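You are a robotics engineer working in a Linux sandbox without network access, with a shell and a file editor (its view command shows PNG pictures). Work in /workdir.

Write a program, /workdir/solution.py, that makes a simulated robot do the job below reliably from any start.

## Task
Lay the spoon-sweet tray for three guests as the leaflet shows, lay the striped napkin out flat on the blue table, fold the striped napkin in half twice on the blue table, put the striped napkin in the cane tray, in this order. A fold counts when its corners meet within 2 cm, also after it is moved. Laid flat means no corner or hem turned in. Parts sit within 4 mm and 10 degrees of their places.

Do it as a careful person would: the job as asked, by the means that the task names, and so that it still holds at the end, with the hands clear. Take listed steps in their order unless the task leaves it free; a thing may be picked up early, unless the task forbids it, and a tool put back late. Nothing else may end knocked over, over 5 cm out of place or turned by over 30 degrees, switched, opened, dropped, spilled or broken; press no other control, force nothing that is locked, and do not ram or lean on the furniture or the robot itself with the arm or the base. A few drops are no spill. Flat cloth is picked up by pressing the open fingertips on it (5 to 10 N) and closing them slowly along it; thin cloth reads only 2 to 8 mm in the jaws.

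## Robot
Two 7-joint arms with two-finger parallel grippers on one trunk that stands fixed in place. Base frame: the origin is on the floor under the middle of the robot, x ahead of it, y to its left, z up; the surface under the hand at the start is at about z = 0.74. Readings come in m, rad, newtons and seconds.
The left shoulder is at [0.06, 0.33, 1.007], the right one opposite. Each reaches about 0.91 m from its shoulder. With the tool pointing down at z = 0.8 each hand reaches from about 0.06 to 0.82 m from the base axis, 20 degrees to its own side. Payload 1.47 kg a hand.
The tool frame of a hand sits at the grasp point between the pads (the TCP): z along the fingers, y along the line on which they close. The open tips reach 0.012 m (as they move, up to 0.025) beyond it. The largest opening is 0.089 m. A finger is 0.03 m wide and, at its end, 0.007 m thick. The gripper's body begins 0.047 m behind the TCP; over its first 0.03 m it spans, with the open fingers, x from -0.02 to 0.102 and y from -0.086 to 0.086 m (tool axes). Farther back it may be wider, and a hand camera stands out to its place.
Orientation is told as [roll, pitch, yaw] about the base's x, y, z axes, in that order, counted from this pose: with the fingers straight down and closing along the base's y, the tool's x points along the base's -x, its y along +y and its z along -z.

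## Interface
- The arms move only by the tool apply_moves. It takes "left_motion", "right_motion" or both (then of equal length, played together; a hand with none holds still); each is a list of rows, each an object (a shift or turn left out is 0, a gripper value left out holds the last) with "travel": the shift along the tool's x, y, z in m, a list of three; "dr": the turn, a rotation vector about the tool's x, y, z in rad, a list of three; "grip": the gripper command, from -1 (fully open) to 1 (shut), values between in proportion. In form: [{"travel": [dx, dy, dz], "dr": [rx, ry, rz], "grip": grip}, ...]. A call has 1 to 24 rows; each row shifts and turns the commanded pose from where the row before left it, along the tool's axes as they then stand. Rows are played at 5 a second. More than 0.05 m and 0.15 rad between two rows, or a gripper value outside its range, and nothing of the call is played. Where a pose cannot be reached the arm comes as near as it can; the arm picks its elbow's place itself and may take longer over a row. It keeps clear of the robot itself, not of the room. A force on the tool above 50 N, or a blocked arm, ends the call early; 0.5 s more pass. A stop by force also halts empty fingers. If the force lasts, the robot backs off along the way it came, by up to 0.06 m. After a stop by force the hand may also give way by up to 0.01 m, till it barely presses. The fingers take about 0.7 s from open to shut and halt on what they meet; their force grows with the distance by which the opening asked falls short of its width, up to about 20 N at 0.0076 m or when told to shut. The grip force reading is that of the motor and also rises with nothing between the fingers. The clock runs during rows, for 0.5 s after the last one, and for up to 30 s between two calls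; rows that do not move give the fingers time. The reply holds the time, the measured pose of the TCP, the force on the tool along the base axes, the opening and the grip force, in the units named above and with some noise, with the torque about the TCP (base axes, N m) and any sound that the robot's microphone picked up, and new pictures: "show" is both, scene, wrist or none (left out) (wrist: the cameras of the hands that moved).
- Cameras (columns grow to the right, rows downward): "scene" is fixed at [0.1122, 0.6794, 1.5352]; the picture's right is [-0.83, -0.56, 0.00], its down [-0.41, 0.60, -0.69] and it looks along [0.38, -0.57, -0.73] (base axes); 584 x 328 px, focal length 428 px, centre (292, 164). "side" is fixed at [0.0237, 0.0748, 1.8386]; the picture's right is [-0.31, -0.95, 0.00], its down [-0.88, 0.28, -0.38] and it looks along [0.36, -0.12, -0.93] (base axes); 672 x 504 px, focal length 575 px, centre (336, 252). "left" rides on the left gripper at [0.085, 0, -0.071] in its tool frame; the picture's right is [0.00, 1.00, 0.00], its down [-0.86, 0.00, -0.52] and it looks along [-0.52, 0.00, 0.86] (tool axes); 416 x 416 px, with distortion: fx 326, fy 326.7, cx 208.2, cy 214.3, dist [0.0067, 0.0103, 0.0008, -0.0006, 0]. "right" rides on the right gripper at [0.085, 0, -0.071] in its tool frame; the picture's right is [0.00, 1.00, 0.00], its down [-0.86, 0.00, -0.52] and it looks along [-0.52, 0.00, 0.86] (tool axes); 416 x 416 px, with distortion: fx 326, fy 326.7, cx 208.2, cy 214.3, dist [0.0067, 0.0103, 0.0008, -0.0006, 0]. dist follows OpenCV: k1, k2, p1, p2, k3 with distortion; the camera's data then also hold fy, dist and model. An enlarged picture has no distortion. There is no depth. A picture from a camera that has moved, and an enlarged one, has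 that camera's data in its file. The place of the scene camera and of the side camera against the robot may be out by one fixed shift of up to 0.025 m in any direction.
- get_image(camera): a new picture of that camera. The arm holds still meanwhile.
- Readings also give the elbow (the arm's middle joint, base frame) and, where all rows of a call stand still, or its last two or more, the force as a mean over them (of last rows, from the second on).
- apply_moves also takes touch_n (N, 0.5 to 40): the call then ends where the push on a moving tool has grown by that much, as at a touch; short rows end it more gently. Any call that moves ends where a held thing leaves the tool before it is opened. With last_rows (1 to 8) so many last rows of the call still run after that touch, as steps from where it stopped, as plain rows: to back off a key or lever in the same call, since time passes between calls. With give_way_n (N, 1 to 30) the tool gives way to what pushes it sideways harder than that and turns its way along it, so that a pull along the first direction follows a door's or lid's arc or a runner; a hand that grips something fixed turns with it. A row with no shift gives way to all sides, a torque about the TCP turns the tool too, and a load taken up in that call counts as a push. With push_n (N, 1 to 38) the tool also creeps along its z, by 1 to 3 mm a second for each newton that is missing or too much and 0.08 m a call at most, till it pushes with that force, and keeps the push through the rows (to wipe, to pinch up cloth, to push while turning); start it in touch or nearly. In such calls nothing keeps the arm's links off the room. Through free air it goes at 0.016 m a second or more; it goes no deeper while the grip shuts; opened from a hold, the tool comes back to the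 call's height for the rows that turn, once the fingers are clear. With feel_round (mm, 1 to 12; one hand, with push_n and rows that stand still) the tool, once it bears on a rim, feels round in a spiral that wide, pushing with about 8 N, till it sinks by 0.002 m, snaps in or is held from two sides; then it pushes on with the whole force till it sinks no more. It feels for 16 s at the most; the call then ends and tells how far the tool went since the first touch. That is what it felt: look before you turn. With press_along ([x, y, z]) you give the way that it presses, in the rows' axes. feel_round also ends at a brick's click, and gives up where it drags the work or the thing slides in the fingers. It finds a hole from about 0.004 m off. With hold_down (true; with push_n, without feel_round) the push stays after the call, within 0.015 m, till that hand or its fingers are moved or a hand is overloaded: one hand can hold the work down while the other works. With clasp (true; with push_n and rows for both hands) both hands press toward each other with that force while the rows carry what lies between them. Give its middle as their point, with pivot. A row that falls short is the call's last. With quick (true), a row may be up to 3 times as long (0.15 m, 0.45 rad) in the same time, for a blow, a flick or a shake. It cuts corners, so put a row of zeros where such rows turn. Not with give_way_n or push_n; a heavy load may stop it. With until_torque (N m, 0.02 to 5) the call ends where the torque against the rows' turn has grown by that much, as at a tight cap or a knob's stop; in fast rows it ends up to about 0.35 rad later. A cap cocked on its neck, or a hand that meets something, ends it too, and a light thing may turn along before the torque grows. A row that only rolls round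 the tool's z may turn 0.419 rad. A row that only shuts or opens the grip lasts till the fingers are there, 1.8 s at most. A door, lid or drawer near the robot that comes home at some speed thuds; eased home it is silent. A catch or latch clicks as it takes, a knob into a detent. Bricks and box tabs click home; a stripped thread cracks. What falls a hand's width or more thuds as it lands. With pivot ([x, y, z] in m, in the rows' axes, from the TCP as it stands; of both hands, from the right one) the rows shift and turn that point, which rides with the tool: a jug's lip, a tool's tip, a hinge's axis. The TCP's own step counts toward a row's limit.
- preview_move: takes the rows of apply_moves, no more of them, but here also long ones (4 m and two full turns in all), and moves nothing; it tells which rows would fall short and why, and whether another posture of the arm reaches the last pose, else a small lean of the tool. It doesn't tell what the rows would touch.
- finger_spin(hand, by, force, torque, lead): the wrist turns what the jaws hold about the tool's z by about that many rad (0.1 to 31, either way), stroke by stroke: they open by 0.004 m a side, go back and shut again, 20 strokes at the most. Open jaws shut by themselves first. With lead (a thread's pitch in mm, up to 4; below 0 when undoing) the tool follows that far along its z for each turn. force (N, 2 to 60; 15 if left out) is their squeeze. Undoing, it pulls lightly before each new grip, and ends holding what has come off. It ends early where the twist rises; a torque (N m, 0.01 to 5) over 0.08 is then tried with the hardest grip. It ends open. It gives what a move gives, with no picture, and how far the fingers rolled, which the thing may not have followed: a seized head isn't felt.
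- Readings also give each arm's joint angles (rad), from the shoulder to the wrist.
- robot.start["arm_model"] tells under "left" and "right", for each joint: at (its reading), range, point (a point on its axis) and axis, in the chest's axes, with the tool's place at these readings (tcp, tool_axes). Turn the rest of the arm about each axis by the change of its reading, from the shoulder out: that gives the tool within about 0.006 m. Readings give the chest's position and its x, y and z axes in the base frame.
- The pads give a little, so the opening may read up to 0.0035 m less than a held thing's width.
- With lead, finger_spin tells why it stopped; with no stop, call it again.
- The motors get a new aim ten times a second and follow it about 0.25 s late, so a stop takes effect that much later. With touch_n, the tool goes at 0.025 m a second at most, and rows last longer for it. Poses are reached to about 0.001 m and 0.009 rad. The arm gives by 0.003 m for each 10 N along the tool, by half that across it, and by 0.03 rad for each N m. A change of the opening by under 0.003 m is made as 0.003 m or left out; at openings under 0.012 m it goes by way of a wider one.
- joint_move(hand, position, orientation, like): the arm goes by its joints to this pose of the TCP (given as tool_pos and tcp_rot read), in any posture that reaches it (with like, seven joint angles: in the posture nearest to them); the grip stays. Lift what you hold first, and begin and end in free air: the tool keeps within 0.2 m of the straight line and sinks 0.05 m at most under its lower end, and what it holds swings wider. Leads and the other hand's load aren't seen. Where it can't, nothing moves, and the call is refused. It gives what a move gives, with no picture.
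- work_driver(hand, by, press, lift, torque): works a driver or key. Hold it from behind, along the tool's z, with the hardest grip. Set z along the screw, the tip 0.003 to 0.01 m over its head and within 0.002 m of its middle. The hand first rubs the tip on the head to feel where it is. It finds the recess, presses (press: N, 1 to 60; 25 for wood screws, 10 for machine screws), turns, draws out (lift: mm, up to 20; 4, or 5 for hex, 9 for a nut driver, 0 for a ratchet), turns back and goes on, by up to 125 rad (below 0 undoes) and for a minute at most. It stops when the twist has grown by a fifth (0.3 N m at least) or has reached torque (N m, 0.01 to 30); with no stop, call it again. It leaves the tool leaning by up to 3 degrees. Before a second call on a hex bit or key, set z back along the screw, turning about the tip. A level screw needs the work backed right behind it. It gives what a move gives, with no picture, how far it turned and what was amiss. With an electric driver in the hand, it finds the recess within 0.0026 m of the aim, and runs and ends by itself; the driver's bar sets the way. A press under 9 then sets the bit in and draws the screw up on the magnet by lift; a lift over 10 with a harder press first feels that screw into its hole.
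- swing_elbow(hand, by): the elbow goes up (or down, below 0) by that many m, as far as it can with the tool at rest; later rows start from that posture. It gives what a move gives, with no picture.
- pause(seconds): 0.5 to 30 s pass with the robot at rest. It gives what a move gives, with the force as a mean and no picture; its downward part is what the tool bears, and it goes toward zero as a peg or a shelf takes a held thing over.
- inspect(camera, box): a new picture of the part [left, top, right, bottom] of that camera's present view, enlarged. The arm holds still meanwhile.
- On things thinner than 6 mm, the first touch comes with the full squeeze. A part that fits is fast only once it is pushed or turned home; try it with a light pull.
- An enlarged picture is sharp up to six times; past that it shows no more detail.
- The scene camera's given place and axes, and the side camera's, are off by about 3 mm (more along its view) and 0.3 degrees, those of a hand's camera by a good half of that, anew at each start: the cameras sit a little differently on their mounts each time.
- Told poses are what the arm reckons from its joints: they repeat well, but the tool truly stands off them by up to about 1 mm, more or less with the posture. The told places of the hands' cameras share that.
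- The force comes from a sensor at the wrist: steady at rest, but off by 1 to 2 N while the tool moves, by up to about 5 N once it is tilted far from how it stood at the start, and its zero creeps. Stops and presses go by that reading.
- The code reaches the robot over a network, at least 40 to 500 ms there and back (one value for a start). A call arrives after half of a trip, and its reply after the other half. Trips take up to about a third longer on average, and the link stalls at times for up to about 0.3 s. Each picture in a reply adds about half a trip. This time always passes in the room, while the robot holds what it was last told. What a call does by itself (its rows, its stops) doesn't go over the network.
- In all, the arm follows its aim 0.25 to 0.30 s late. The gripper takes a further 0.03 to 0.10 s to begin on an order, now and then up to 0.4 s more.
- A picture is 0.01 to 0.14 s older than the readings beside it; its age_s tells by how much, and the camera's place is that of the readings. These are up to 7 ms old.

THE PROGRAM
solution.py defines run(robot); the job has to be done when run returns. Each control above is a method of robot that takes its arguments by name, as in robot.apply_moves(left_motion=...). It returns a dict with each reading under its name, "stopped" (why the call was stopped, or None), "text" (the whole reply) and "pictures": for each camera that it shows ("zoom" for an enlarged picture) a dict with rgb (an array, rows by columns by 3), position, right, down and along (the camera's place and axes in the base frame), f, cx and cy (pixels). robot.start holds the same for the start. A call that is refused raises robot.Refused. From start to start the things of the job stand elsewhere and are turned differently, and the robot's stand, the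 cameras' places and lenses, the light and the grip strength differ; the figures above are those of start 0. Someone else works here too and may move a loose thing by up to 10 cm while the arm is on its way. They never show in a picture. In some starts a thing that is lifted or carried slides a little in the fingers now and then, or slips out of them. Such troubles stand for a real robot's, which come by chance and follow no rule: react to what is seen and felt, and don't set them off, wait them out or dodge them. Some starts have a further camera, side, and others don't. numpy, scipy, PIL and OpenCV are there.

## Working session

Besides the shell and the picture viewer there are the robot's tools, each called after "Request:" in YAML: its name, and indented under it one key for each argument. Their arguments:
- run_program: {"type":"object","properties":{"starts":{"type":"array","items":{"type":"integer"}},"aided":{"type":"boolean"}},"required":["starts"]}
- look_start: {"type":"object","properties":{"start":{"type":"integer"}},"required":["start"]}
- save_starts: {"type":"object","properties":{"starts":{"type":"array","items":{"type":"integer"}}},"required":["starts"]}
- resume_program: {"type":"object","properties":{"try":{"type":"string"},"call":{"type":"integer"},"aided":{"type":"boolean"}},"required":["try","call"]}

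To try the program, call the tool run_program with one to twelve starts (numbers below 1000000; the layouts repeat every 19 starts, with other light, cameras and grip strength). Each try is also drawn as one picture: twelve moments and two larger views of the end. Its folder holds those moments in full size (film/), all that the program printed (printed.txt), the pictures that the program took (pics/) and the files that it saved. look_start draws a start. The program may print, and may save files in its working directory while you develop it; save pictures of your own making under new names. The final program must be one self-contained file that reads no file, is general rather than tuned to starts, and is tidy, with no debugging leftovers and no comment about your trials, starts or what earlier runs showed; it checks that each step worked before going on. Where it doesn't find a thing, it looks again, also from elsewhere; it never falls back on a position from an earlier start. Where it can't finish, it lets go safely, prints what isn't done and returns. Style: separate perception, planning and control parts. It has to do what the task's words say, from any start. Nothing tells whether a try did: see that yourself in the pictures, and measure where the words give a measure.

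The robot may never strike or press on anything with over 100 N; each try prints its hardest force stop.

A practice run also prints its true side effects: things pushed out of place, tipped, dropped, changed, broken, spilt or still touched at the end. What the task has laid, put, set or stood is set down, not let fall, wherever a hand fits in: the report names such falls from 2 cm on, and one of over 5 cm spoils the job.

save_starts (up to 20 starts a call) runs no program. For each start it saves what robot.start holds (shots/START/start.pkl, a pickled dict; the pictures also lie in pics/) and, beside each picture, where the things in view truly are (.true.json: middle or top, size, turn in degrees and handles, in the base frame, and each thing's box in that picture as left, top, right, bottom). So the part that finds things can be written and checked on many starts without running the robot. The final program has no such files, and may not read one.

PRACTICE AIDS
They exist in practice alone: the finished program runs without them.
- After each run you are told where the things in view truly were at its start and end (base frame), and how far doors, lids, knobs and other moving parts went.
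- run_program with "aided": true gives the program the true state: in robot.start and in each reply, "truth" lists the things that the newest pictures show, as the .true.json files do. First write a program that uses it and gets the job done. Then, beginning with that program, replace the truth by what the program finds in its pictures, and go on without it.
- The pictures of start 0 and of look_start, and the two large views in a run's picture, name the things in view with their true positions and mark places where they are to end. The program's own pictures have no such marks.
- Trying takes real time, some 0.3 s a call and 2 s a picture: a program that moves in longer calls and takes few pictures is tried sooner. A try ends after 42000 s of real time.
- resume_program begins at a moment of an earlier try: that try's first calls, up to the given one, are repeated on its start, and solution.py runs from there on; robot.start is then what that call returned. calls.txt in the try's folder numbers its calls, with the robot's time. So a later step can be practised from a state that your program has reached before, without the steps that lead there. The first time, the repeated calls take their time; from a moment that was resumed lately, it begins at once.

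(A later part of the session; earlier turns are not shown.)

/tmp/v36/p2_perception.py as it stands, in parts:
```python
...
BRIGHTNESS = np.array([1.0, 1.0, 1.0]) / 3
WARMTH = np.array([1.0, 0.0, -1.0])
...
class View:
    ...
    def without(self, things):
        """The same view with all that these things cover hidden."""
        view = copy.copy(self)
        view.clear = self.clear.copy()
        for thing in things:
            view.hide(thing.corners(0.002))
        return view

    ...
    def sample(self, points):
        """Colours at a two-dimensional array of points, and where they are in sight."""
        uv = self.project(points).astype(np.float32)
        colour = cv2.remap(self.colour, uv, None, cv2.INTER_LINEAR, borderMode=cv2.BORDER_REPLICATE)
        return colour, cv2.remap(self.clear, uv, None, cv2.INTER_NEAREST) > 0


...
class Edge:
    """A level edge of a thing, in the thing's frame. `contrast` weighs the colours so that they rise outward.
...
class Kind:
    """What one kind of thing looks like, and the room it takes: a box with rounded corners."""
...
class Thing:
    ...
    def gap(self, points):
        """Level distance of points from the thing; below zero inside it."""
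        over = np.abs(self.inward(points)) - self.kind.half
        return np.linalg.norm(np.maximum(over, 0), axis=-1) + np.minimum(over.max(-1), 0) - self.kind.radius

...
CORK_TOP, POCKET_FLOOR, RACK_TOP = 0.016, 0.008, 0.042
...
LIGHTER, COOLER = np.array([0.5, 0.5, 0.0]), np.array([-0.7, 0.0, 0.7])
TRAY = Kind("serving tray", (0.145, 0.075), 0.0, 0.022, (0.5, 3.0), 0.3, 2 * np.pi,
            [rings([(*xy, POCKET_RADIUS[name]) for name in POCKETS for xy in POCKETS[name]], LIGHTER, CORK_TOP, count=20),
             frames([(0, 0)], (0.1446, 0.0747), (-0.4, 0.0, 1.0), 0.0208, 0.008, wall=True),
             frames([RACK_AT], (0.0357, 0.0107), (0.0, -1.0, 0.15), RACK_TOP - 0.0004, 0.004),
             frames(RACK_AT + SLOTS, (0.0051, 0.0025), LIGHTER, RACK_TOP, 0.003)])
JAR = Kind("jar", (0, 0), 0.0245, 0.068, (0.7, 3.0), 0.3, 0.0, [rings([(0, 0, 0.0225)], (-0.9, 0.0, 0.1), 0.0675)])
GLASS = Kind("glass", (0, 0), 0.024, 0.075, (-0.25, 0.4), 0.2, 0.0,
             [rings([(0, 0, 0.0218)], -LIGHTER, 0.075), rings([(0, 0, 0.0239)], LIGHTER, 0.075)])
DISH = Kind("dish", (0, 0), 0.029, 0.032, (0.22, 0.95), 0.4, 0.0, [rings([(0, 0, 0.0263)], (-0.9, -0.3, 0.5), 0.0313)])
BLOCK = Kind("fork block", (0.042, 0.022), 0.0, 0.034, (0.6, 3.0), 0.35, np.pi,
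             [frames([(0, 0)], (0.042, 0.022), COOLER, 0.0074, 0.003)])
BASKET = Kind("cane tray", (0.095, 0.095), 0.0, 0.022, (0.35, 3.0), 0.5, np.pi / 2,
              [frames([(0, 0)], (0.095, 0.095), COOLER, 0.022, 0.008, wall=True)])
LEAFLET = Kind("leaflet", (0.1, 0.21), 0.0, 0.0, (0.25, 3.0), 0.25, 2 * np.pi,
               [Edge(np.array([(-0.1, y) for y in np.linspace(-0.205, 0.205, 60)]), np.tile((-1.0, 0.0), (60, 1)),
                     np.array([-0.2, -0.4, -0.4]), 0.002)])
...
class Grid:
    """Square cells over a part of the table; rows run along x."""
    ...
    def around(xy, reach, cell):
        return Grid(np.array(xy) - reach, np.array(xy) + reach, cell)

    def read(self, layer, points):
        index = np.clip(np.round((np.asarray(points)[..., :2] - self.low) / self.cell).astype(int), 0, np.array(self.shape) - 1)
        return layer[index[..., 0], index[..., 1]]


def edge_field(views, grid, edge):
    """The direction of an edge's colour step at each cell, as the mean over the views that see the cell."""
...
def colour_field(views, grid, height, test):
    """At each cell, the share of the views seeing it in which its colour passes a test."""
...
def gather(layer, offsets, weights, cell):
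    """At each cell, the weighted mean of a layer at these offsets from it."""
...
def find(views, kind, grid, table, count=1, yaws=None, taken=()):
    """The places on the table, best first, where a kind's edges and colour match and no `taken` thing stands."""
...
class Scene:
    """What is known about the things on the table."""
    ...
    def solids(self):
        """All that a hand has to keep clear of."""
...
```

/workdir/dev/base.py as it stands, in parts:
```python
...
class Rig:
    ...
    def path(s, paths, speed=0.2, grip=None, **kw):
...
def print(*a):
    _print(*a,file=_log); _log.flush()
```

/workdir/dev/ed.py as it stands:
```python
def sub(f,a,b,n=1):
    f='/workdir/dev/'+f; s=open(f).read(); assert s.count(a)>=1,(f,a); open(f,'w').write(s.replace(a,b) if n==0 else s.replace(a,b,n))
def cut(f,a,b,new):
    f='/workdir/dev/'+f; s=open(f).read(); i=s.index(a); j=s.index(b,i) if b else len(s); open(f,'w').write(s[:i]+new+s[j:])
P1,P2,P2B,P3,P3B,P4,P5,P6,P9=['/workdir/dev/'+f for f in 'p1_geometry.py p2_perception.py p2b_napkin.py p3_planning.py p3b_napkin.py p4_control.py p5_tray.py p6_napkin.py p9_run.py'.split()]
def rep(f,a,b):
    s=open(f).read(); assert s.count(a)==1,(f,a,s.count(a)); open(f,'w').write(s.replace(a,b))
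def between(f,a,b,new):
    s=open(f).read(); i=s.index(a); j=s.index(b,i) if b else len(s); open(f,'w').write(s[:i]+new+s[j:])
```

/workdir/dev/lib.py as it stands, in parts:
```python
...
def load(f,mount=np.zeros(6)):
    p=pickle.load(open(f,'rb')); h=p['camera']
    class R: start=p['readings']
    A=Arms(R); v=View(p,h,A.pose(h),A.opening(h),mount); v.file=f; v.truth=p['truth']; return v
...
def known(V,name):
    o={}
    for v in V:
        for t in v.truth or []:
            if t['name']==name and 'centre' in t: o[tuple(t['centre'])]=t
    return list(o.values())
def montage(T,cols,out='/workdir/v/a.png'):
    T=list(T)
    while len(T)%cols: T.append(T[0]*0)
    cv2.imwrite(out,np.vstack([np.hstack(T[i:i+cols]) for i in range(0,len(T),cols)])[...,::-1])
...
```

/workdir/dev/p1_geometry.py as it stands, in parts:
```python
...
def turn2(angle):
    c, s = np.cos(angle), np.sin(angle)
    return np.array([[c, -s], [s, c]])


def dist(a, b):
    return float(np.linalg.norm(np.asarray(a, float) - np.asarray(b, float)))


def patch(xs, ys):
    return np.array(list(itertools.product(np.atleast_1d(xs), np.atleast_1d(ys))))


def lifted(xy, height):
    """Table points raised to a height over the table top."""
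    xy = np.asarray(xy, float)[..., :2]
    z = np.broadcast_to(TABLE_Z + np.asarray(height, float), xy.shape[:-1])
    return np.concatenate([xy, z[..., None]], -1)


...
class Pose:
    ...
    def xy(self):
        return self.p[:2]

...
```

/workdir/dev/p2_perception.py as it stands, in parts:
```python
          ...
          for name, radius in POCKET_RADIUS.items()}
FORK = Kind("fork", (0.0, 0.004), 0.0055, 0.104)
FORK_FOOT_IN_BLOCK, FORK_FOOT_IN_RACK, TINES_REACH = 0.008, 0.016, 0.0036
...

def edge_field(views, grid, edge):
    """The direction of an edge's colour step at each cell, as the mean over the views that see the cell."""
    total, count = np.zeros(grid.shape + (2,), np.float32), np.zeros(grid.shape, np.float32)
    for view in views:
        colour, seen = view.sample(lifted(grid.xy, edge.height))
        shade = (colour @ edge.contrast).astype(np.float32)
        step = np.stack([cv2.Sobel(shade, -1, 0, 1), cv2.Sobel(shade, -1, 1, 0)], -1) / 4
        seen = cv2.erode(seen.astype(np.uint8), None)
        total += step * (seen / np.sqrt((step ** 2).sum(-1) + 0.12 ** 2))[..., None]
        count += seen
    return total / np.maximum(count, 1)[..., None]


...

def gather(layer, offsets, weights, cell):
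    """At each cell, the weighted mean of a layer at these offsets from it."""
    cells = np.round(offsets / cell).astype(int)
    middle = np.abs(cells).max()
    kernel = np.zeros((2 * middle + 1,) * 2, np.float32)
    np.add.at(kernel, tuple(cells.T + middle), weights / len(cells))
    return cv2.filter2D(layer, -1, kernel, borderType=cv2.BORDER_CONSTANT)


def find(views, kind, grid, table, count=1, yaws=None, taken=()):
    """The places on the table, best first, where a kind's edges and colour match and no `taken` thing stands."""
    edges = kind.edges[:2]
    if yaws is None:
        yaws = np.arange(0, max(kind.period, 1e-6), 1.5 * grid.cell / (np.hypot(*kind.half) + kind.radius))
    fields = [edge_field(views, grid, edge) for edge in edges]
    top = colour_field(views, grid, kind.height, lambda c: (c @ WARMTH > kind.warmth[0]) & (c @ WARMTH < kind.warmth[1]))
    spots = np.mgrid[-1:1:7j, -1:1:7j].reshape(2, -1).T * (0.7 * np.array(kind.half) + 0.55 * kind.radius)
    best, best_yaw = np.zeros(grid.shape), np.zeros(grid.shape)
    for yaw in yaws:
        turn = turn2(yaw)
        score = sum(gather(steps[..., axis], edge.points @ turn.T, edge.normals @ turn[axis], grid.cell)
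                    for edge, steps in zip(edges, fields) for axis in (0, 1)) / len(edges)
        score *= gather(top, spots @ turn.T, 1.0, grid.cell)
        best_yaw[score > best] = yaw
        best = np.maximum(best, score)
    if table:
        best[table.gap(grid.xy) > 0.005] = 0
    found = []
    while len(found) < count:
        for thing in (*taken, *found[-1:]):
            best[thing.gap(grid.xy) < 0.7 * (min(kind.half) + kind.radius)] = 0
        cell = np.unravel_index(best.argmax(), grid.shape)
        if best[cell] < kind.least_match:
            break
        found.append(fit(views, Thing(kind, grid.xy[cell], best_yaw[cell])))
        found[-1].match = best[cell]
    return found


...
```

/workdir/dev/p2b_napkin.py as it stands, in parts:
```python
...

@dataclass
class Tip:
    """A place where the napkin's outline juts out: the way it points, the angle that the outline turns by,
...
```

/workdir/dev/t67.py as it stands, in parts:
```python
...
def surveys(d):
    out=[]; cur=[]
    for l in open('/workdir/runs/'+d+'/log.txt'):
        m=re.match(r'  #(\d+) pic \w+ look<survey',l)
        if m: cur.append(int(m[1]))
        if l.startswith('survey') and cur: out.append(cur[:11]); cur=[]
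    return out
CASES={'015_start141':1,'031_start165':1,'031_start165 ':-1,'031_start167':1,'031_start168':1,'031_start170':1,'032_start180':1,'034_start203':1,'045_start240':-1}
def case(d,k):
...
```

```bash
cd /workdir/dev; cat t21.py; python3 t21.py 2>&1 | tail -60 | cut -c1-200; cat t68.py
```

```text
# after each slip: the survey picture that shows the fallen part best
import sys,re; sys.path.insert(0,'/workdir/dev')
from lib import *
T=[]
for d in sorted(glob.glob('/workdir/runs/0[1345][12345]*')):
    for l in open(d+'/log.txt'):
        if l.startswith('PLAN'): kind=l.split()[1]
        m=re.match(r'  #(\d+) .*(put|aim)<.* P\(([-\d.]+) ([-\d.]+) h([\d.]+).*held thing left',l)
        if not m: continue
        n=int(m[1]); xy=np.array([float(m[3]),float(m[4])]); best=None
        for f in sorted(glob.glob(d+'/c*.pkl')):
            k=int(f[-7:-4])
            if not n<k<n+45: continue
            v=load(f); P=[t for t in v.truth or [] if kind in t['name'] and 'block' not in t['name'] and 'centre' in t]
            if not P: continue
            t=max(P,key=lambda t:(t.get('tilt',0)>8,-dist(t['centre'][:2],xy))); u=v.project(t['centre']); s=(t.get('tilt',0)>8,-round(dist(t['centre'][:2],xy),2),-np.abs(u-208).max())
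            if best is None or s>best[0]: best=s,v,t,u,k
        if not best: continue
        s,v,t,u,k=best; print(d[-3:],kind,'#',n,k,'h',m[5],'moved %.3f'%dist(t['centre'][:2],xy),t)
        o=cv2.getRectSubPix(v.picture['rgb'],(130,130),tuple(map(float,u))); o=cv2.resize(o,None,fx=2,fy=2,interpolation=cv2.INTER_CUBIC); cv2.putText(o,d[-3:]+'#%d'%k,(3,13),0,0.45,(255,255,0),1); T.append(o)
montage(T,5)
125 dish # 169 178 h 0.0469 moved 0.014 {'name': 'sweet dish', 'centre': [0.494, 0.037, 0.77], 'size': [0.058, 0.058, 0.032], 'yaw': 126.0, 'tilt': 26, 'foot_top_z': [0.74, 0.799]}
141 glass # 102 113 h 0.1227 moved 0.060 {'name': 'guest glass', 'centre': [0.542, 0.369, 0.761], 'size': [0.048, 0.046, 0.075], 'yaw': -173.0, 'tilt': 88, 'foot_top_z': [0.73, 0.793]}
163 jar # 46 54 h 0.0995 moved 0.001 {'name': 'fig sweet jar', 'centre': [0.336, 0.07, 0.774], 'size': [0.049, 0.049, 0.068], 'yaw': -103.0, 'tilt': 0, 'foot_top_z': [0.74, 0.808]}
165 glass # 98 103 h 0.1652 moved 0.068 {'name': 'guest glass', 'centre': [0.414, 0.275, 0.761], 'size': [0.048, 0.046, 0.075], 'yaw': -49.0, 'tilt': 88, 'foot_top_z': [0.73, 0.793]}
165 glass # 343 354 h 0.1648 moved 0.057 {'name': 'guest glass', 'centre': [0.611, 0.281, 0.761], 'size': [0.048, 0.046, 0.075], 'yaw': 26.0, 'tilt': 88, 'foot_top_z': [0.73, 0.793]}
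166 glass # 74 102 h 0.1152 moved 0.006 {'name': 'guest glass', 'centre': [0.339, 0.262, 0.778], 'size': [0.048, 0.046, 0.075], 'yaw': 161.0, 'tilt': 0, 'foot_top_z': [0.74, 0.815]}
167 jar # 67 78 h 0.0997 moved 0.053 {'name': 'fig sweet jar', 'centre': [0.641, 0.256, 0.764], 'size': [0.049, 0.049, 0.068], 'yaw': 21.0, 'tilt': 91, 'foot_top_z': [0.733, 0.796]}
168 glass # 69 81 h 0.1451 moved 0.128 {'name': 'guest glass', 'centre': [0.549, 0.27, 0.777], 'size': [0.048, 0.046, 0.075], 'yaw': 178.0, 'tilt': 87, 'foot_top_z': [0.745, 0.809]}
170 fork # 290 311 h 0.2394 moved 0.070 {'name': 'sweet fork', 'centre': [0.493, 0.035, 0.745], 'size': [0.011, 0.011, 0.104], 'yaw': -88.0, 'tilt': 89, 'foot_top_z': [0.739, 0.751]}
180 glass # 114 132 h 0.1148 moved 0.045 {'name': 'guest glass', 'centre': [0.475, 0.458, 0.776], 'size': [0.048, 0.046, 0.075], 'yaw': -155.0, 'tilt': 60, 'foot_top_z': [0.733, 0.818]}
203 glass # 85 117 h 0.1154 moved 0.081 {'name': 'guest glass', 'centre': [0.404, 0.39, 0.762], 'size': [0.048, 0.046, 0.075], 'yaw': -162.0, 'tilt': 87, 'foot_top_z': [0.727, 0.797]}
240 dish # 947 956 h 0.0934 moved 0.007 {'name': 'sweet dish', 'centre': [0.54, 0.162, 0.768], 'size': [0.058, 0.058, 0.032], 'yaw': -152.0, 'tilt': 15, 'foot_top_z': [0.742, 0.793]}
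from t67 import *
def grain_field(views, grid, heights, eps=0.06):
    total, count = np.zeros(grid.shape, np.complex64), np.zeros(grid.shape, np.float32)
    for view in views:
        colour, seen = view.sample(lifted(grid.xy, heights))
        shade = (colour @ BRIGHTNESS).astype(np.float32)
        step = (cv2.Sobel(shade, -1, 0, 1) + 1j * cv2.Sobel(shade, -1, 1, 0)) / 4
        seen = cv2.erode(seen.astype(np.uint8), None)
        total -= seen * step ** 2 / (np.abs(step) ** 2 + eps ** 2)
        count += seen
    return total / np.maximum(count, 1)
if __name__=='__main__':
    import pickle; T=[]; C=[]
    for d,k in list(CASES.items())[:8]:
        V,S,lying=case(d,k); x=lying[0]; g=Grid.around(x['centre'][:2],0.25,0.001)
        keep=[s for s in S.solids() if s is not S.tray]
        W=[v.without(keep) for v in V]
        f=grain_field(W,g,0.0215+0.016*(S.tray.gap(g.xy)<0))*(S.table.gap(g.xy)<-0.01)
        m=ndimage.gaussian_filter(f,14); c=np.unravel_index(np.abs(m).argmax(),g.shape)
        at=g.read(m,np.array(x['centre']))
        print(d,x['name'],'peak %.2f'%abs(m[c]),np.round(1000*(g.xy[c]-x['centre'][:2])),'there %.2f'%abs(at),'yaw',round(np.degrees(np.angle(at)/2)),x['yaw'])
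        hsv=np.dstack([(np.angle(f)%(2*np.pi))*90/np.pi,np.full(g.shape,255),np.clip(np.abs(f)*400,0,255)]).astype(np.uint8)
        a=cv2.cvtColor(hsv,cv2.COLOR_HSV2RGB); b=np.clip(np.abs(m)*700,0,255).astype(np.uint8)[...,None].repeat(3,2)
        T+= [cv2.resize(i[::-1,::-1].copy(),(330,330),interpolation=cv2.INTER_AREA) for i in (a,b)]
    montage(T,4)
```

View /workdir/v/a.png

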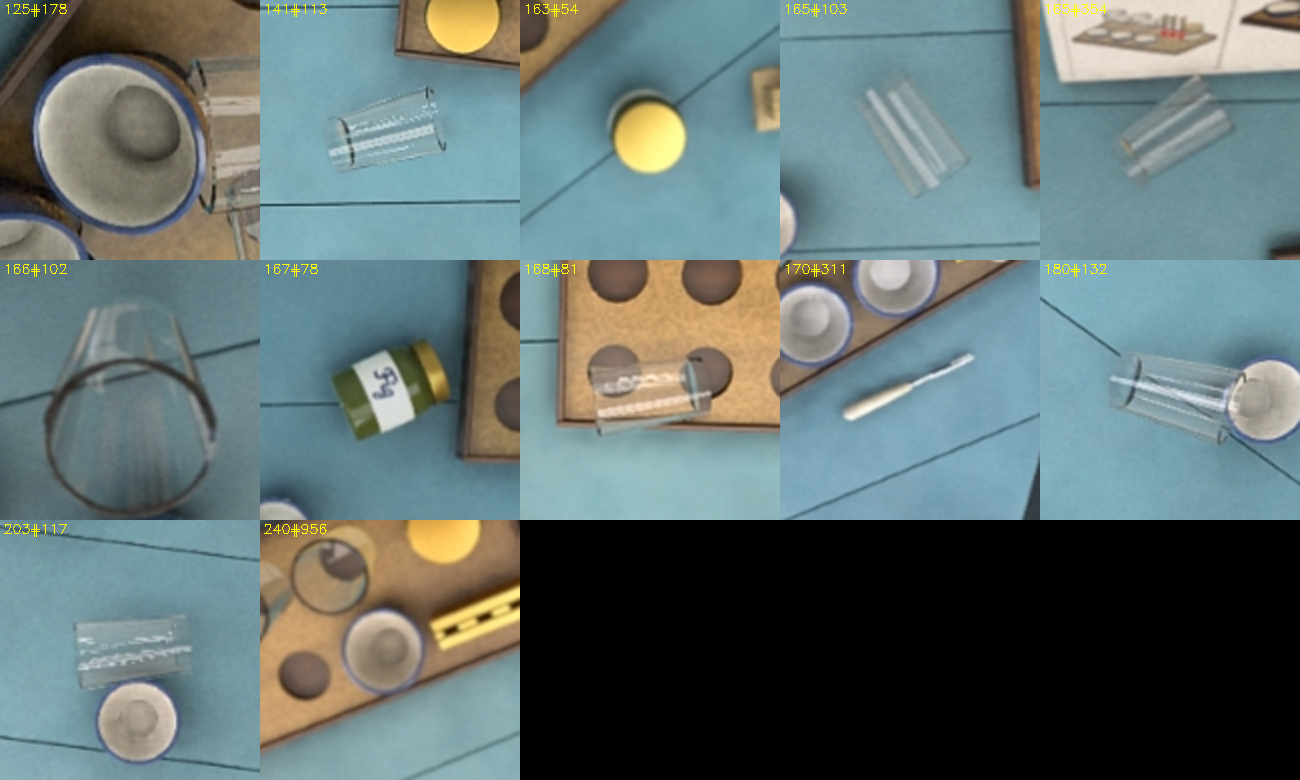

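```bash
cd /workdir/dev; cat > t73.py <<'EOF'
from t67 import *
import time
def grain_field(views, grid, heights):
    total, count = np.zeros(grid.shape, np.complex64), np.zeros(grid.shape, np.float32)
    for view in views:
        colour, seen = view.sample(lifted(grid.xy, heights))
        shade = (colour @ BRIGHTNESS).astype(np.float32)
        step = (cv2.Sobel(shade, -1, 0, 1) + 1j * cv2.Sobel(shade, -1, 1, 0)) / 4
        seen = cv2.erode(seen.astype(np.uint8), None)
        total -= seen * step ** 2 / (np.abs(step) ** 2 + 0.07 ** 2)
        count += seen
    return total / np.maximum(count, 1)
def strip(lo,hi,half): return patch(np.arange(lo,hi+1e-6,0.002),np.arange(-half,half+1e-6,0.002))
def glass_score(views,grid,S,keep):
    W=[v.without(keep) for v in views]
    on=S.tray.gap(grid.xy)
    f=grain_field(W,grid,0.0215+CORK_TOP*(on<0))*(S.table.gap(grid.xy)<-0.005)
    best,by=np.zeros(grid.shape),np.zeros(grid.shape)
    for yaw in np.arange(0,np.pi,np.pi/36):
        along=(f*np.exp(-2j*yaw)).real.astype(np.float32); T=turn2(yaw).T
        g=lambda lo,hi,half=0.02:gather(along,strip(lo,hi,half)@T,1.0,grid.cell)
        s=(2*np.minimum(g(-0.036,0),g(0,0.036))+g(-0.036,0.036))/3-0.5*(np.maximum(g(-0.075,-0.045),0)+np.maximum(g(0.045,0.075),0))
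        by[s>best]=yaw; best=np.maximum(best,s)
    return best,by
if __name__=='__main__':
    T=[]
    for d,k in list(CASES.items())+[(d,0) for d in ('031_start165','031_start168','032_start180','034_start203','054_start258','054_start260')]:
        V,S,lying=case(d,k); g=Grid(*Scene.AREA,0.0015); t0=time.time()
        keep=[s for s in S.solids() if s is not S.tray]
        b,by=glass_score(V,g,S,keep); c=np.unravel_index(b.argmax(),g.shape)
        x=lying[0] if lying else None; o=b.copy()
        if x: o[np.linalg.norm(g.xy-x['centre'][:2],axis=-1)<0.06]=0
        c2=np.unravel_index(o.argmax(),g.shape)
        print(d,k,len(S.seated),[(t.kind.name[0],round(t.match,2)) for t in S.loose if t.kind is not DISH],x and x['name'],'peak %.2f'%b[c],x and np.round(1000*(g.xy[c]-x['centre'][:2])),round(np.degrees(by[c])),x and (x['yaw']+90)%180,'| other %.2f'%o[c2],g.xy[c2],'tray %.3f nap %.2f'%(S.tray.gap(g.xy[c2]),dist(S.napkin,g.xy[c2])),'%.1fs'%(time.time()-t0))
        T.append(cv2.resize(np.clip(b*900,0,255).astype(np.uint8)[::-1,::-1,None].repeat(3,2),None,fx=0.33,fy=0.33,interpolation=cv2.INTER_AREA))
    montage(T,4)
EOF
OMP_NUM_THREADS=1 python3 t73.py
```

```text
015_start141 1 3 [] guest glass peak 0.45 [  84. -438.] 0 97.0 | other 0.45 [ 0.6255 -0.0695] tray 0.136 nap 0.05 4.8s
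031_start165 1 2 [('g', np.float64(0.66))] guest glass peak 0.31 [  39. -583.] 15 41.0 | other 0.31 [ 0.453 -0.308] tray 0.216 nap 0.09 4.6s
031_start165  -1 2 [] guest glass peak 0.32 [-156. -590.] 15 116.0 | other 0.32 [ 0.4545 -0.3095] tray 0.218 nap 0.09 5.1s
031_start167 1 0 [('g', np.float64(0.74)), ('g', np.float64(0.7)), ('g', np.float64(0.68))] fig sweet jar peak 0.43 [ -64. -428.] 30 111.0 | other 0.43 [ 0.5775 -0.1715] tray 0.087 nap 0.05 4.1s
031_start168 1 1 [('g', np.float64(0.71)), ('g', np.float64(0.66))] guest glass peak 0.35 [-17.  10.] 100 88.0 | other 0.33 [ 0.561 -0.128] tray 0.170 nap 0.03 4.2s
031_start170 1 7 [] sweet fork peak 0.43 [ 106. -247.] 25 2.0 | other 0.43 [ 0.5985 -0.212 ] tray 0.108 nap 0.01 4.0s
032_start180 1 3 [] guest glass peak 0.40 [  49. -702.] 15 115.0 | other 0.40 [ 0.5235 -0.2435] tray 0.199 nap 0.09 3.9s
034_start203 1 2 [('g', np.float64(0.58))] guest glass peak 0.33 [  43. -692.] 15 108.0 | other 0.33 [ 0.447 -0.302] tray 0.207 nap 0.09 4.2s
045_start240 -1 6 [] None peak 0.39 None 60 None | other 0.39 [ 0.5205 -0.0455] tray 0.091 nap 0.01 3.8s
031_start165 0 0 [('j', np.float64(0.95)), ('g', np.float64(0.72)), ('g', np.float64(0.64)), ('g', np.float64(0.56))] None peak 0.32 None 15 None | other 0.32 [ 0.453  -0.3095] tray 0.218 nap 0.09 3.7s
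031_start168 0 0 [('j', np.float64(0.74)), ('g', np.float64(0.75)), ('g', np.float64(0.74)), ('g', np.float64(0.67))] None peak 0.33 None 10 None | other 0.33 [ 0.573 -0.23 ] tray 0.272 nap 0.08 3.8s
032_start180 0 0 [('j', np.float64(0.95)), ('g', np.float64(0.83)), ('g', np.float64(0.77)), ('g', np.float64(0.75))] None peak 0.41 None 15 None | other 0.41 [ 0.5235 -0.2435] tray 0.199 nap 0.09 4.0s
034_start203 0 0 [('j', np.float64(0.95)), ('g', np.float64(0.64)), ('g', np.float64(0.63)), ('g', np.float64(0.6))] None peak 0.32 None 20 None | other 0.32 [ 0.453  -0.3035] tray 0.209 nap 0.09 3.8s
054_start258 0 0 [('j', np.float64(0.53)), ('g', np.float64(0.7)), ('g', np.float64(0.66)), ('g', np.float64(0.63))] None peak 0.31 None 40 None | other 0.31 [ 0.4395 -0.2585] tray 0.179 nap 0.02 4.2s
054_start260 0 0 [('j', np.float64(0.95)), ('g', np.float64(0.66)), ('g', np.float64(0.55)), ('g', np.float64(0.52))] None peak 0.34 None 15 None | other 0.34 [ 0.4455 -0.3065] tray 0.213 nap 0.09 4.2s
```

```bash
cd /workdir/dev; python3 - <<'EOF'
s=open('t73.py').read()
s=s.replace("*(S.table.gap(grid.xy)<-0.005)\n","*(S.table.gap(grid.xy)<-0.005)\n    f*=(on<-0.008)|~ndimage.binary_dilation(colour_field(views,grid,0.0215,lambda c:c@WARMTH>0.5)>0.3,iterations=3)\n")
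open('t73.py','w').write(s)
EOF
OMP_NUM_THREADS=1 python3 t73.py | sed 's/np.float64//g'
```

```text
015_start141 1 3 [] guest glass peak 0.24 [-8. -2.] 95 97.0 | other 0.19 [0.729 0.292] tray -0.007 nap 0.42 4.1s
031_start165 1 2 [('g', (0.66))] guest glass peak 0.26 [-9.  2.] 30 41.0 | other 0.16 [0.18   0.4075] tray 0.287 nap 0.68 4.4s
031_start165  -1 2 [] guest glass peak 0.27 [-204.   -5.] 30 116.0 | other 0.27 [0.4065 0.2755] tray 0.079 nap 0.51 4.3s
031_start167 1 0 [('g', (0.74)), ('g', (0.7)), ('g', (0.68))] fig sweet jar peak 0.25 [219. -48.] 100 111.0 | other 0.25 [0.8595 0.208 ] tray 0.120 nap 0.52 4.2s
031_start168 1 1 [('g', (0.71)), ('g', (0.66))] guest glass peak 0.33 [-2. 10.] 90 88.0 | other 0.19 [ 0.525  -0.5075] tray 0.551 nap 0.35 4.2s
031_start170 1 7 [] sweet fork peak 0.27 [ 314. -175.] 0 2.0 | other 0.27 [ 0.807 -0.14 ] tray 0.114 nap 0.23 4.2s
032_start180 1 3 [] guest glass peak 0.19 [  85. -265.] 70 115.0 | other 0.19 [0.5595 0.193 ] tray -0.001 nap 0.37 4.5s
034_start203 1 2 [('g', (0.58))] guest glass peak 0.25 [4. 4.] 100 108.0 | other 0.18 [ 0.1755 -0.3935] tray 0.369 nap 0.27 4.4s
045_start240 -1 6 [] None peak 0.18 None 75 None | other 0.18 [0.654  0.2725] tray -0.001 nap 0.34 4.4s
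031_start165 0 0 [('j', (0.95)), ('g', (0.72)), ('g', (0.64)), ('g', (0.56))] None peak 0.18 None 110 None | other 0.18 [ 0.5415 -0.035 ] tray -0.001 nap 0.25 4.2s
031_start168 0 0 [('j', (0.74)), ('g', (0.75)), ('g', (0.74)), ('g', (0.67))] None peak 0.20 None 20 None | other 0.20 [ 0.525  -0.5105] tray 0.554 nap 0.36 4.3s
032_start180 0 0 [('j', (0.95)), ('g', (0.83)), ('g', (0.77)), ('g', (0.75))] None peak 0.20 None 70 None | other 0.20 [0.5595 0.1975] tray -0.001 nap 0.37 4.3s
034_start203 0 0 [('j', (0.95)), ('g', (0.64)), ('g', (0.63)), ('g', (0.6))] None peak 0.18 None 110 None | other 0.18 [ 0.543 -0.029] tray 0.001 nap 0.25 4.4s
054_start258 0 0 [('j', (0.53)), ('g', (0.7)), ('g', (0.66)), ('g', (0.63))] None peak 0.18 None 80 None | other 0.18 [0.546 0.172] tray -0.002 nap 0.43 4.5s
054_start260 0 0 [('j', (0.95)), ('g', (0.66)), ('g', (0.55)), ('g', (0.52))] None peak 0.18 None 110 None | other 0.18 [ 0.5445 -0.0275] tray 0.000 nap 0.25 4.5s
```

View /workdir/v/a.png

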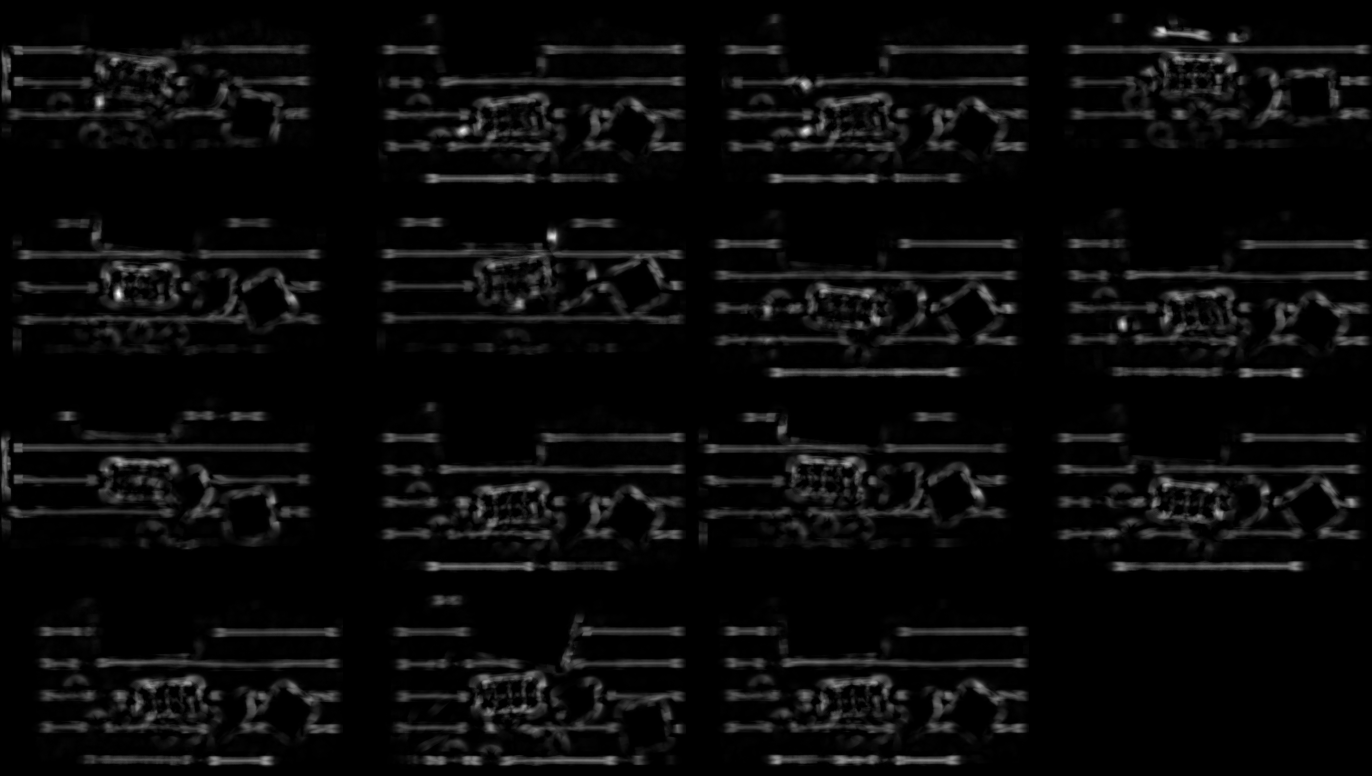

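```bash
cd /workdir/dev; python3 - <<'EOF'
s=open('t73.py').read()
s=s.replace("        shade = (colour @ BRIGHTNESS).astype(np.float32)\n","        shade = cv2.morphologyEx(colour, cv2.MORPH_TOPHAT, cv2.getStructuringElement(cv2.MORPH_ELLIPSE, (K, K))).min(-1)\n")
s=s.replace("import time\n","import time,os\nK=int(os.environ.get('K',11)); EPS=float(os.environ.get('EPS',0.07))\n").replace("0.07 ** 2","EPS ** 2")
s=s.replace("V,S,lying=case(d,k);","V,S,lying=cached(d,k);").replace("if __name__","""def cached(d,k):
    f='/tmp/case_%s_%d.pk'%(d.strip(),k); d=d.strip()
    V=[load('/workdir/runs/%s/c%03d.pkl'%(d,n)) for n in surveys(d)[k]]
    K_={x.name:x for x in (TRAY,JAR,GLASS,DISH,BLOCK,BASKET,LEAFLET)}
    if not os.path.exists(f):
        _,S,lying=case(d,k); pk=lambda t:t and (t.kind.name,t.xy,t.yaw,t.kind.half,getattr(t,'match',0))
        pickle.dump(([pk(t) for t in (S.table,S.tray,S.block,S.basket,S.leaflet,*S.loose)],[(a.name,b) for a,b in S.seated],S.napkin,lying),open(f,'wb'))
    T,seated,nap,lying=pickle.load(open(f,'rb')); S=Scene(); TT=[]
    for t in T:
        TT.append(t and Thing(K_.get(t[0]) or Kind('t',t[3],0,0),t[1],t[2]))
        if t: TT[-1].match=t[4]
    S.table,S.tray,S.block,S.basket,S.leaflet,*S.loose=TT; S.seated=[(K_[a],b) for a,b in seated]; S.napkin=nap
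    return V,S,lying
if __name__""")
open('t73.py','w').write(s)
EOF
K=11 EPS=0.06 OMP_NUM_THREADS=1 python3 t73.py | sed 's/np.float64//g; s/\[(.*)\]//'
```

```text
015_start141 1 3 [] guest glass peak 0.24 [-4.  1.] 100 97.0 | other 0.10 [0.7305 0.295 ] tray -0.006 nap 0.42 5.2s
031_start165 1 2  guest glass peak 0.24 [-6.  1.] 30 41.0 | other 0.08 [0.621  0.3265] tray 0.157 nap 0.60 5.0s
031_start165  -1 2 [] guest glass peak 0.24 [-202.   -5.] 35 116.0 | other 0.24 [0.4095 0.2755] tray 0.079 nap 0.51 5.7s
031_start167 1 0  fig sweet jar peak 0.11 [232. -39.] 95 111.0 | other 0.11 [0.873 0.217] tray 0.135 nap 0.54 5.3s
031_start168 1 1  guest glass peak 0.27 [-2. 12.] 90 88.0 | other 0.10 [0.7275 0.136 ] tray 0.068 nap 0.34 5.1s
031_start170 1 7 [] sweet fork peak 0.09 [ 236. -586.] 90 2.0 | other 0.09 [ 0.729 -0.551] tray 0.459 nap 0.36 4.9s
032_start180 1 3 [] guest glass peak 0.18 [ 2. -9.] 110 115.0 | other 0.14 [0.327  0.4615] tray 0.220 nap 0.65 4.9s
034_start203 1 2  guest glass peak 0.22 [-1.  5.] 105 108.0 | other 0.08 [0.636 0.214] tray 0.115 nap 0.51 4.9s
045_start240 -1 6 [] None peak 0.06 None 90 None | other 0.06 [ 0.444 -0.074] tray 0.132 nap 0.09 4.9s
031_start165 0 0  None peak 0.08 None 90 None | other 0.08 [ 0.4755 -0.5855] tray 0.495 nap 0.36 4.8s
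031_start168 0 0  None peak 0.09 None 90 None | other 0.09 [ 0.57   -0.2735] tray 0.315 nap 0.12 4.8s
032_start180 0 0  None peak 0.14 None 90 None | other 0.14 [0.3255 0.4615] tray 0.220 nap 0.65 4.9s
034_start203 0 0  None peak 0.08 None 90 None | other 0.08 [ 0.48  -0.584] tray 0.490 nap 0.36 5.4s
054_start258 0 0  None peak 0.08 None 70 None | other 0.08 [0.6375 0.0595] tray 0.082 nap 0.36 4.9s
054_start260 0 0  None peak 0.08 None 75 None | other 0.08 [0.6285 0.319 ] tray 0.155 nap 0.60 4.8s
```

```bash
cd /workdir/dev; cat > e2.py <<'EOF'
from ed import *
rep(P2,'''def edge_field(views, grid, edge):
    """The direction of an edge's colour step at each cell, as the mean over the views that see the cell."""
    total, count = np.zeros(grid.shape + (2,), np.float32), np.zeros(grid.shape, np.float32)
    for view in views:
        colour, seen = view.sample(lifted(grid.xy, edge.height))
''','''def edge_field(views, grid, edge, lift):
    """The direction of an edge's colour step at each cell, as the mean over the views that see the cell."""
    total, count = np.zeros(grid.shape + (2,), np.float32), np.zeros(grid.shape, np.float32)
    for view in views:
        colour, seen = view.sample(lifted(grid.xy, lift + edge.height))
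''')
rep(P2,'''def gather(''','''def streak_field(views, grid, heights):
    """How much narrow light streaks run through each cell, and their way as a doubled angle."""
    total, count = np.zeros(grid.shape, np.complex64), np.zeros(grid.shape, np.float32)
    for view in views:
        colour, seen = view.sample(lifted(grid.xy, heights))
        light = cv2.morphologyEx(colour, cv2.MORPH_TOPHAT, cv2.getStructuringElement(cv2.MORPH_ELLIPSE, (11, 11))).min(-1)
        step = (cv2.Sobel(light, -1, 0, 1) + 1j * cv2.Sobel(light, -1, 1, 0)) / 4
        seen = cv2.erode(seen.astype(np.uint8), None)
        total -= seen * step ** 2 / (np.abs(step) ** 2 + 0.06 ** 2)
        count += seen
    return total / np.maximum(count, 1)


def gather(''')
rep(P2,'''def find(views, kind, grid, table, count=1, yaws=None, taken=()):
    """The places on the table, best first, where a kind's edges and colour match and no `taken` thing stands."""
    edges = kind.edges[:2]
''','''def find(views, kind, grid, ground, count=1, yaws=None, taken=(), lift=0.0):
    """The places on a ground, best first, where a kind's edges and colour match and no `taken` thing stands."""
    edges = kind.edges[:2]
    coolest, warmest = (-3.0, 3.0) if kind is GLASS and lift else kind.warmth
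''')
rep(P2,"edge_field(views, grid, edge) for","edge_field(views, grid, edge, lift) for")
rep(P2,"top = colour_field(views, grid, kind.height, lambda c: (c @ WARMTH > kind.warmth[0]) & (c @ WARMTH < kind.warmth[1]))","top = colour_field(views, grid, lift + kind.height, lambda c: (c @ WARMTH > coolest) & (c @ WARMTH < warmest))")
rep(P2,'''    if table:
        best[table.gap(grid.xy) > 0.005] = 0''','''    if ground:
        best[ground.gap(grid.xy) > 0.005] = 0''')
rep(P2,"Thing(kind, grid.xy[cell], best_yaw[cell])))","Thing(kind, grid.xy[cell], best_yaw[cell], lift)))")
rep(P2,'''FORK = Kind("fork",''','''FALLEN_GLASS = Kind("glass", (0.0375, 0.022), 0.0, 0.044, least_match=0.125, period=np.pi)
FALLEN_JAR = Kind("jar", (0.034, 0.0245), 0.0, 0.049, (0.2, 3.0), 0.25, 2 * np.pi,
                  [lines([((x, y * 0.0245), (0, y), 0.006) for x in (-0.026, 0.016) for y in (-1, 1)], LIGHTER, 0.0245),
                   lines([((x, 0), (way, 0), 0.014) for x, way in ((-0.016, 1), (0.01, -1), (0.023, 1))], LIGHTER, 0.045)])
FORK = Kind("fork",''')
rep(P2,'''@dataclass
class Kind:''','''def lines(stretches, contrast, height):
    """An edge of straight stretches, each with its middle, its normal and half of its length."""
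    points = [np.add(middle, turn2(np.pi / 2) @ normal * along) for middle, normal, half in stretches
              for along in np.linspace(-half, half, 8)]
    return Edge(np.array(points), np.repeat([normal for _, normal, _ in stretches], 8, 0), np.array(contrast), height)


@dataclass
class Kind:''')
EOF
python3 e2.py; cat > t74.py <<'EOF'
from t73 import *
import glob
C=list(CASES.items())+[('054_start260',1),('054_start260',-1),('054_start258',-1),('054_start262',1),('031_start166',1),('031_start163',1)]
for d,k in C:
    try: V,S,lying=cached(d,k)
    except Exception as e: print(d,k,e); continue
    g=Grid.around(S.tray.xy,0.18,0.0015); out=[]
    for kind,name in ((JAR,'fig sweet jar'),(DISH,'sweet dish'),(GLASS,'guest glass')):
        old=kind.least_match; kind.least_match=0.1
        F=find(V,kind,g,S.tray,4,None,(),0.01); kind.least_match=old; T=known(V,name)
        out.append(kind.name+' '+' '.join(('%.2f/%.2f(%.0f)'%(f.match,f.score,e*1000) if e<0.012 else 'x%.2f/%.2f'%(f.match,f.score)) for f in F for e in [min([dist(f.xy,t['centre'][:2]) for t in T]+[1])]))
    FALLEN_JAR.least_match=0.1
    F=find([v.without([s for s in S.solids() if s is not S.tray]) for v in V],FALLEN_JAR,Grid(*Scene.AREA,0.002),S.table,2,None,())
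    print(d,k,''.join(a.name[0] for a,b in S.seated),' | '.join(out),'|| lying jar',[(round(f.match,2),round(f.score,2),f.xy.round(3),round(np.degrees(f.yaw))) for f in F],[(x['centre'],x['yaw']) for x in lying if 'jar' in x['name']])
EOF
OMP_NUM_THREADS=1 python3 t74.py | sed 's/np.float64//g; s/array//g'
```

```text
015_start141 1 jgg jar 0.73/0.92(4) x0.26/0.56 x0.25/0.50 x0.24/0.53 | dish x0.15/0.43 x0.13/0.52 x0.13/0.42 x0.12/0.40 | glass 0.36/0.81(2) 0.35/0.83(3) x0.21/0.43 x0.17/0.54 || lying jar [((0.43), (0.66), ([ 0.542, -0.073]), 199), ((0.39), (0.56), ([ 0.627, -0.102]), 172)] []
031_start165 1 jg jar 0.58/0.78(3) x0.35/0.56 x0.20/0.34 x0.19/0.43 | dish x0.20/0.64 x0.15/0.40 x0.14/0.50 x0.13/0.40 | glass 0.50/0.82(2) x0.18/0.54 x0.16/0.37 x0.14/0.27 || lying jar [((0.41), (0.45), ([ 0.18 , -0.335]), 0), ((0.41), (0.63), ([ 0.371, -0.249]), 111)] []
031_start165  -1 jg jar 0.65/0.74(3) x0.37/0.59 x0.20/0.41 x0.18/0.44 | dish x0.20/0.66 x0.18/0.46 x0.16/0.42 x0.15/0.50 | glass 0.51/0.84(2) x0.18/0.59 x0.17/0.49 x0.16/0.37 || lying jar [((0.44), (0.52), ([ 0.179, -0.357]), 2), ((0.4), (0.61), ([ 0.371, -0.248]), 112)] []
031_start167 1  jar x0.36/0.59 x0.34/0.56 x0.32/0.53 x0.32/0.53 | dish x0.20/0.72 x0.19/0.61 x0.16/0.45 x0.13/0.42 | glass x0.16/0.51 x0.15/0.43 x0.14/0.49 x0.13/0.47 || lying jar [((0.58), (0.9), ([0.641, 0.258]), 294), ((0.49), (0.7), ([ 0.54 , -0.247]), 320)] [([0.641, 0.256, 0.764], 21.0)]
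031_start168 1 j jar 0.85/1.00(2) x0.23/0.46 x0.20/0.51 x0.19/0.59 | dish x0.22/0.52 x0.18/0.56 x0.18/0.39 x0.14/0.42 | glass x0.28/0.51 x0.16/0.51 x0.12/0.45 x0.12/0.43 || lying jar [((0.44), (0.68), ([ 0.502, -0.165]), 286), ((0.41), (0.55), ([0.565, 0.751]), 194)] []
031_start170 1 jgggddd jar 0.77/0.94(2) x0.20/0.58 x0.18/0.50 x0.17/0.58 | dish 0.79/1.00(3) 0.73/0.95(3) 0.66/0.86(4) x0.24/0.60 | glass 0.59/0.95(3) 0.59/0.96(3) 0.39/0.77(3) x0.19/0.43 || lying jar [((0.67), (0.78), ([ 0.549, -0.194]), 273), ((0.37), (0.6), ([ 0.592, -0.221]), 27)] []
032_start180 1 jgg jar 0.89/1.00(2) x0.21/0.59 x0.18/0.33 x0.17/0.42 | dish x0.23/0.41 x0.23/0.57 x0.20/0.51 x0.19/0.50 | glass 0.72/0.98(2) 0.72/0.98(2) x0.14/0.45 x0.14/0.53 || lying jar [((0.43), (0.52), ([ 0.536, -0.204]), 101), ((0.42), (0.6), ([ 0.434, -0.151]), 281)] []
034_start203 1 jg jar 0.71/0.90(1) x0.30/0.61 x0.20/0.48 x0.19/0.41 | dish x0.20/0.65 x0.16/0.46 x0.14/0.45 x0.13/0.43 | glass 0.38/0.81(2) x0.17/0.37 x0.15/0.35 x0.14/0.50 || lying jar [((0.43), (0.49), ([ 0.176, -0.356]), 359), ((0.41), (0.62), ([ 0.369, -0.242]), 109)] []
045_start240 -1 jgggdd jar 0.91/1.00(2) x0.26/0.44 x0.24/0.47 x0.21/0.47 | dish 0.72/0.97(2) 0.30/0.67(2) x0.27/0.50 x0.27/0.51 | glass 0.74/0.95(2) 0.68/0.98(2) 0.53/0.93(2) x0.18/0.40 || lying jar [((0.45), (0.62), ([ 0.504, -0.063]), 320), ((0.4), (0.61), ([ 0.565, -0.085]), 84)] []
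054_start260 1 jg jar 0.80/0.96(1) x0.30/0.56 x0.17/0.35 x0.16/0.38 | dish x0.20/0.65 x0.18/0.52 x0.14/0.45 x0.13/0.41 | glass 0.36/0.79(1) x0.15/0.32 x0.12/0.48 x0.12/0.25 || lying jar [((0.41), (0.59), ([ 0.371, -0.246]), 112), ((0.4), (0.37), ([ 0.178, -0.361]), 1)] []
054_start260 -1 jgggd jar 0.81/0.97(1) x0.33/0.55 x0.21/0.49 x0.17/0.42 | dish 0.39/0.82(2) x0.20/0.63 x0.17/0.44 x0.17/0.48 | glass 0.46/0.87(3) 0.40/0.85(3) 0.34/0.80(2) x0.15/0.31 || lying jar [((0.42), (0.63), ([ 0.371, -0.246]), 112), ((0.4), (0.35), ([ 0.178, -0.345]), 1)] []
054_start258 -1  jar x0.25/0.50 x0.25/0.55 x0.18/0.41 x0.18/0.41 | dish x0.20/0.44 x0.18/0.41 x0.17/0.40 x0.16/0.38 | glass x0.12/0.42 x0.12/0.30 x0.11/0.29 x0.11/0.38 || lying jar [((0.49), (0.68), ([ 0.417, -0.257]), 119), ((0.43), (0.5), ([ 0.48 , -0.188]), 116)] []
054_start262 1 jgg jar 0.72/0.85(5) x0.32/0.59 x0.29/0.66 x0.24/0.33 | dish x0.21/0.57 x0.20/0.48 x0.18/0.53 x0.15/0.53 | glass 0.28/0.77(3) 0.27/0.77(3) x0.15/0.32 x0.14/0.37 || lying jar [((0.47), (0.68), ([ 0.539, -0.246]), 320), ((0.35), (0.52), ([ 0.583, -0.205]), 222)] []
031_start166 1 j jar 0.88/0.99(1) x0.18/0.31 x0.18/0.37 x0.17/0.43 | dish x0.13/0.55 x0.13/0.34 x0.13/0.39 x0.12/0.38 | glass x0.14/0.50 x0.14/0.42 x0.11/0.37 x0.11/0.39 || lying jar [((0.44), (0.58), ([ 0.361, -0.041]), 228), ((0.44), (0.46), ([ 0.175, -0.347]), -1)] []
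031_start163 1  jar x0.28/0.59 x0.21/0.42 x0.19/0.35 x0.18/0.42 | dish x0.17/0.43 x0.16/0.37 x0.15/0.43 x0.12/0.37 | glass x0.12/0.42 x0.12/0.35 x0.11/0.30 x0.11/0.26 || lying jar [((0.4), (0.33), ([ 0.181, -0.363]), -1), ((0.39), (0.6), ([ 0.481, -0.191]), 298)] []
```

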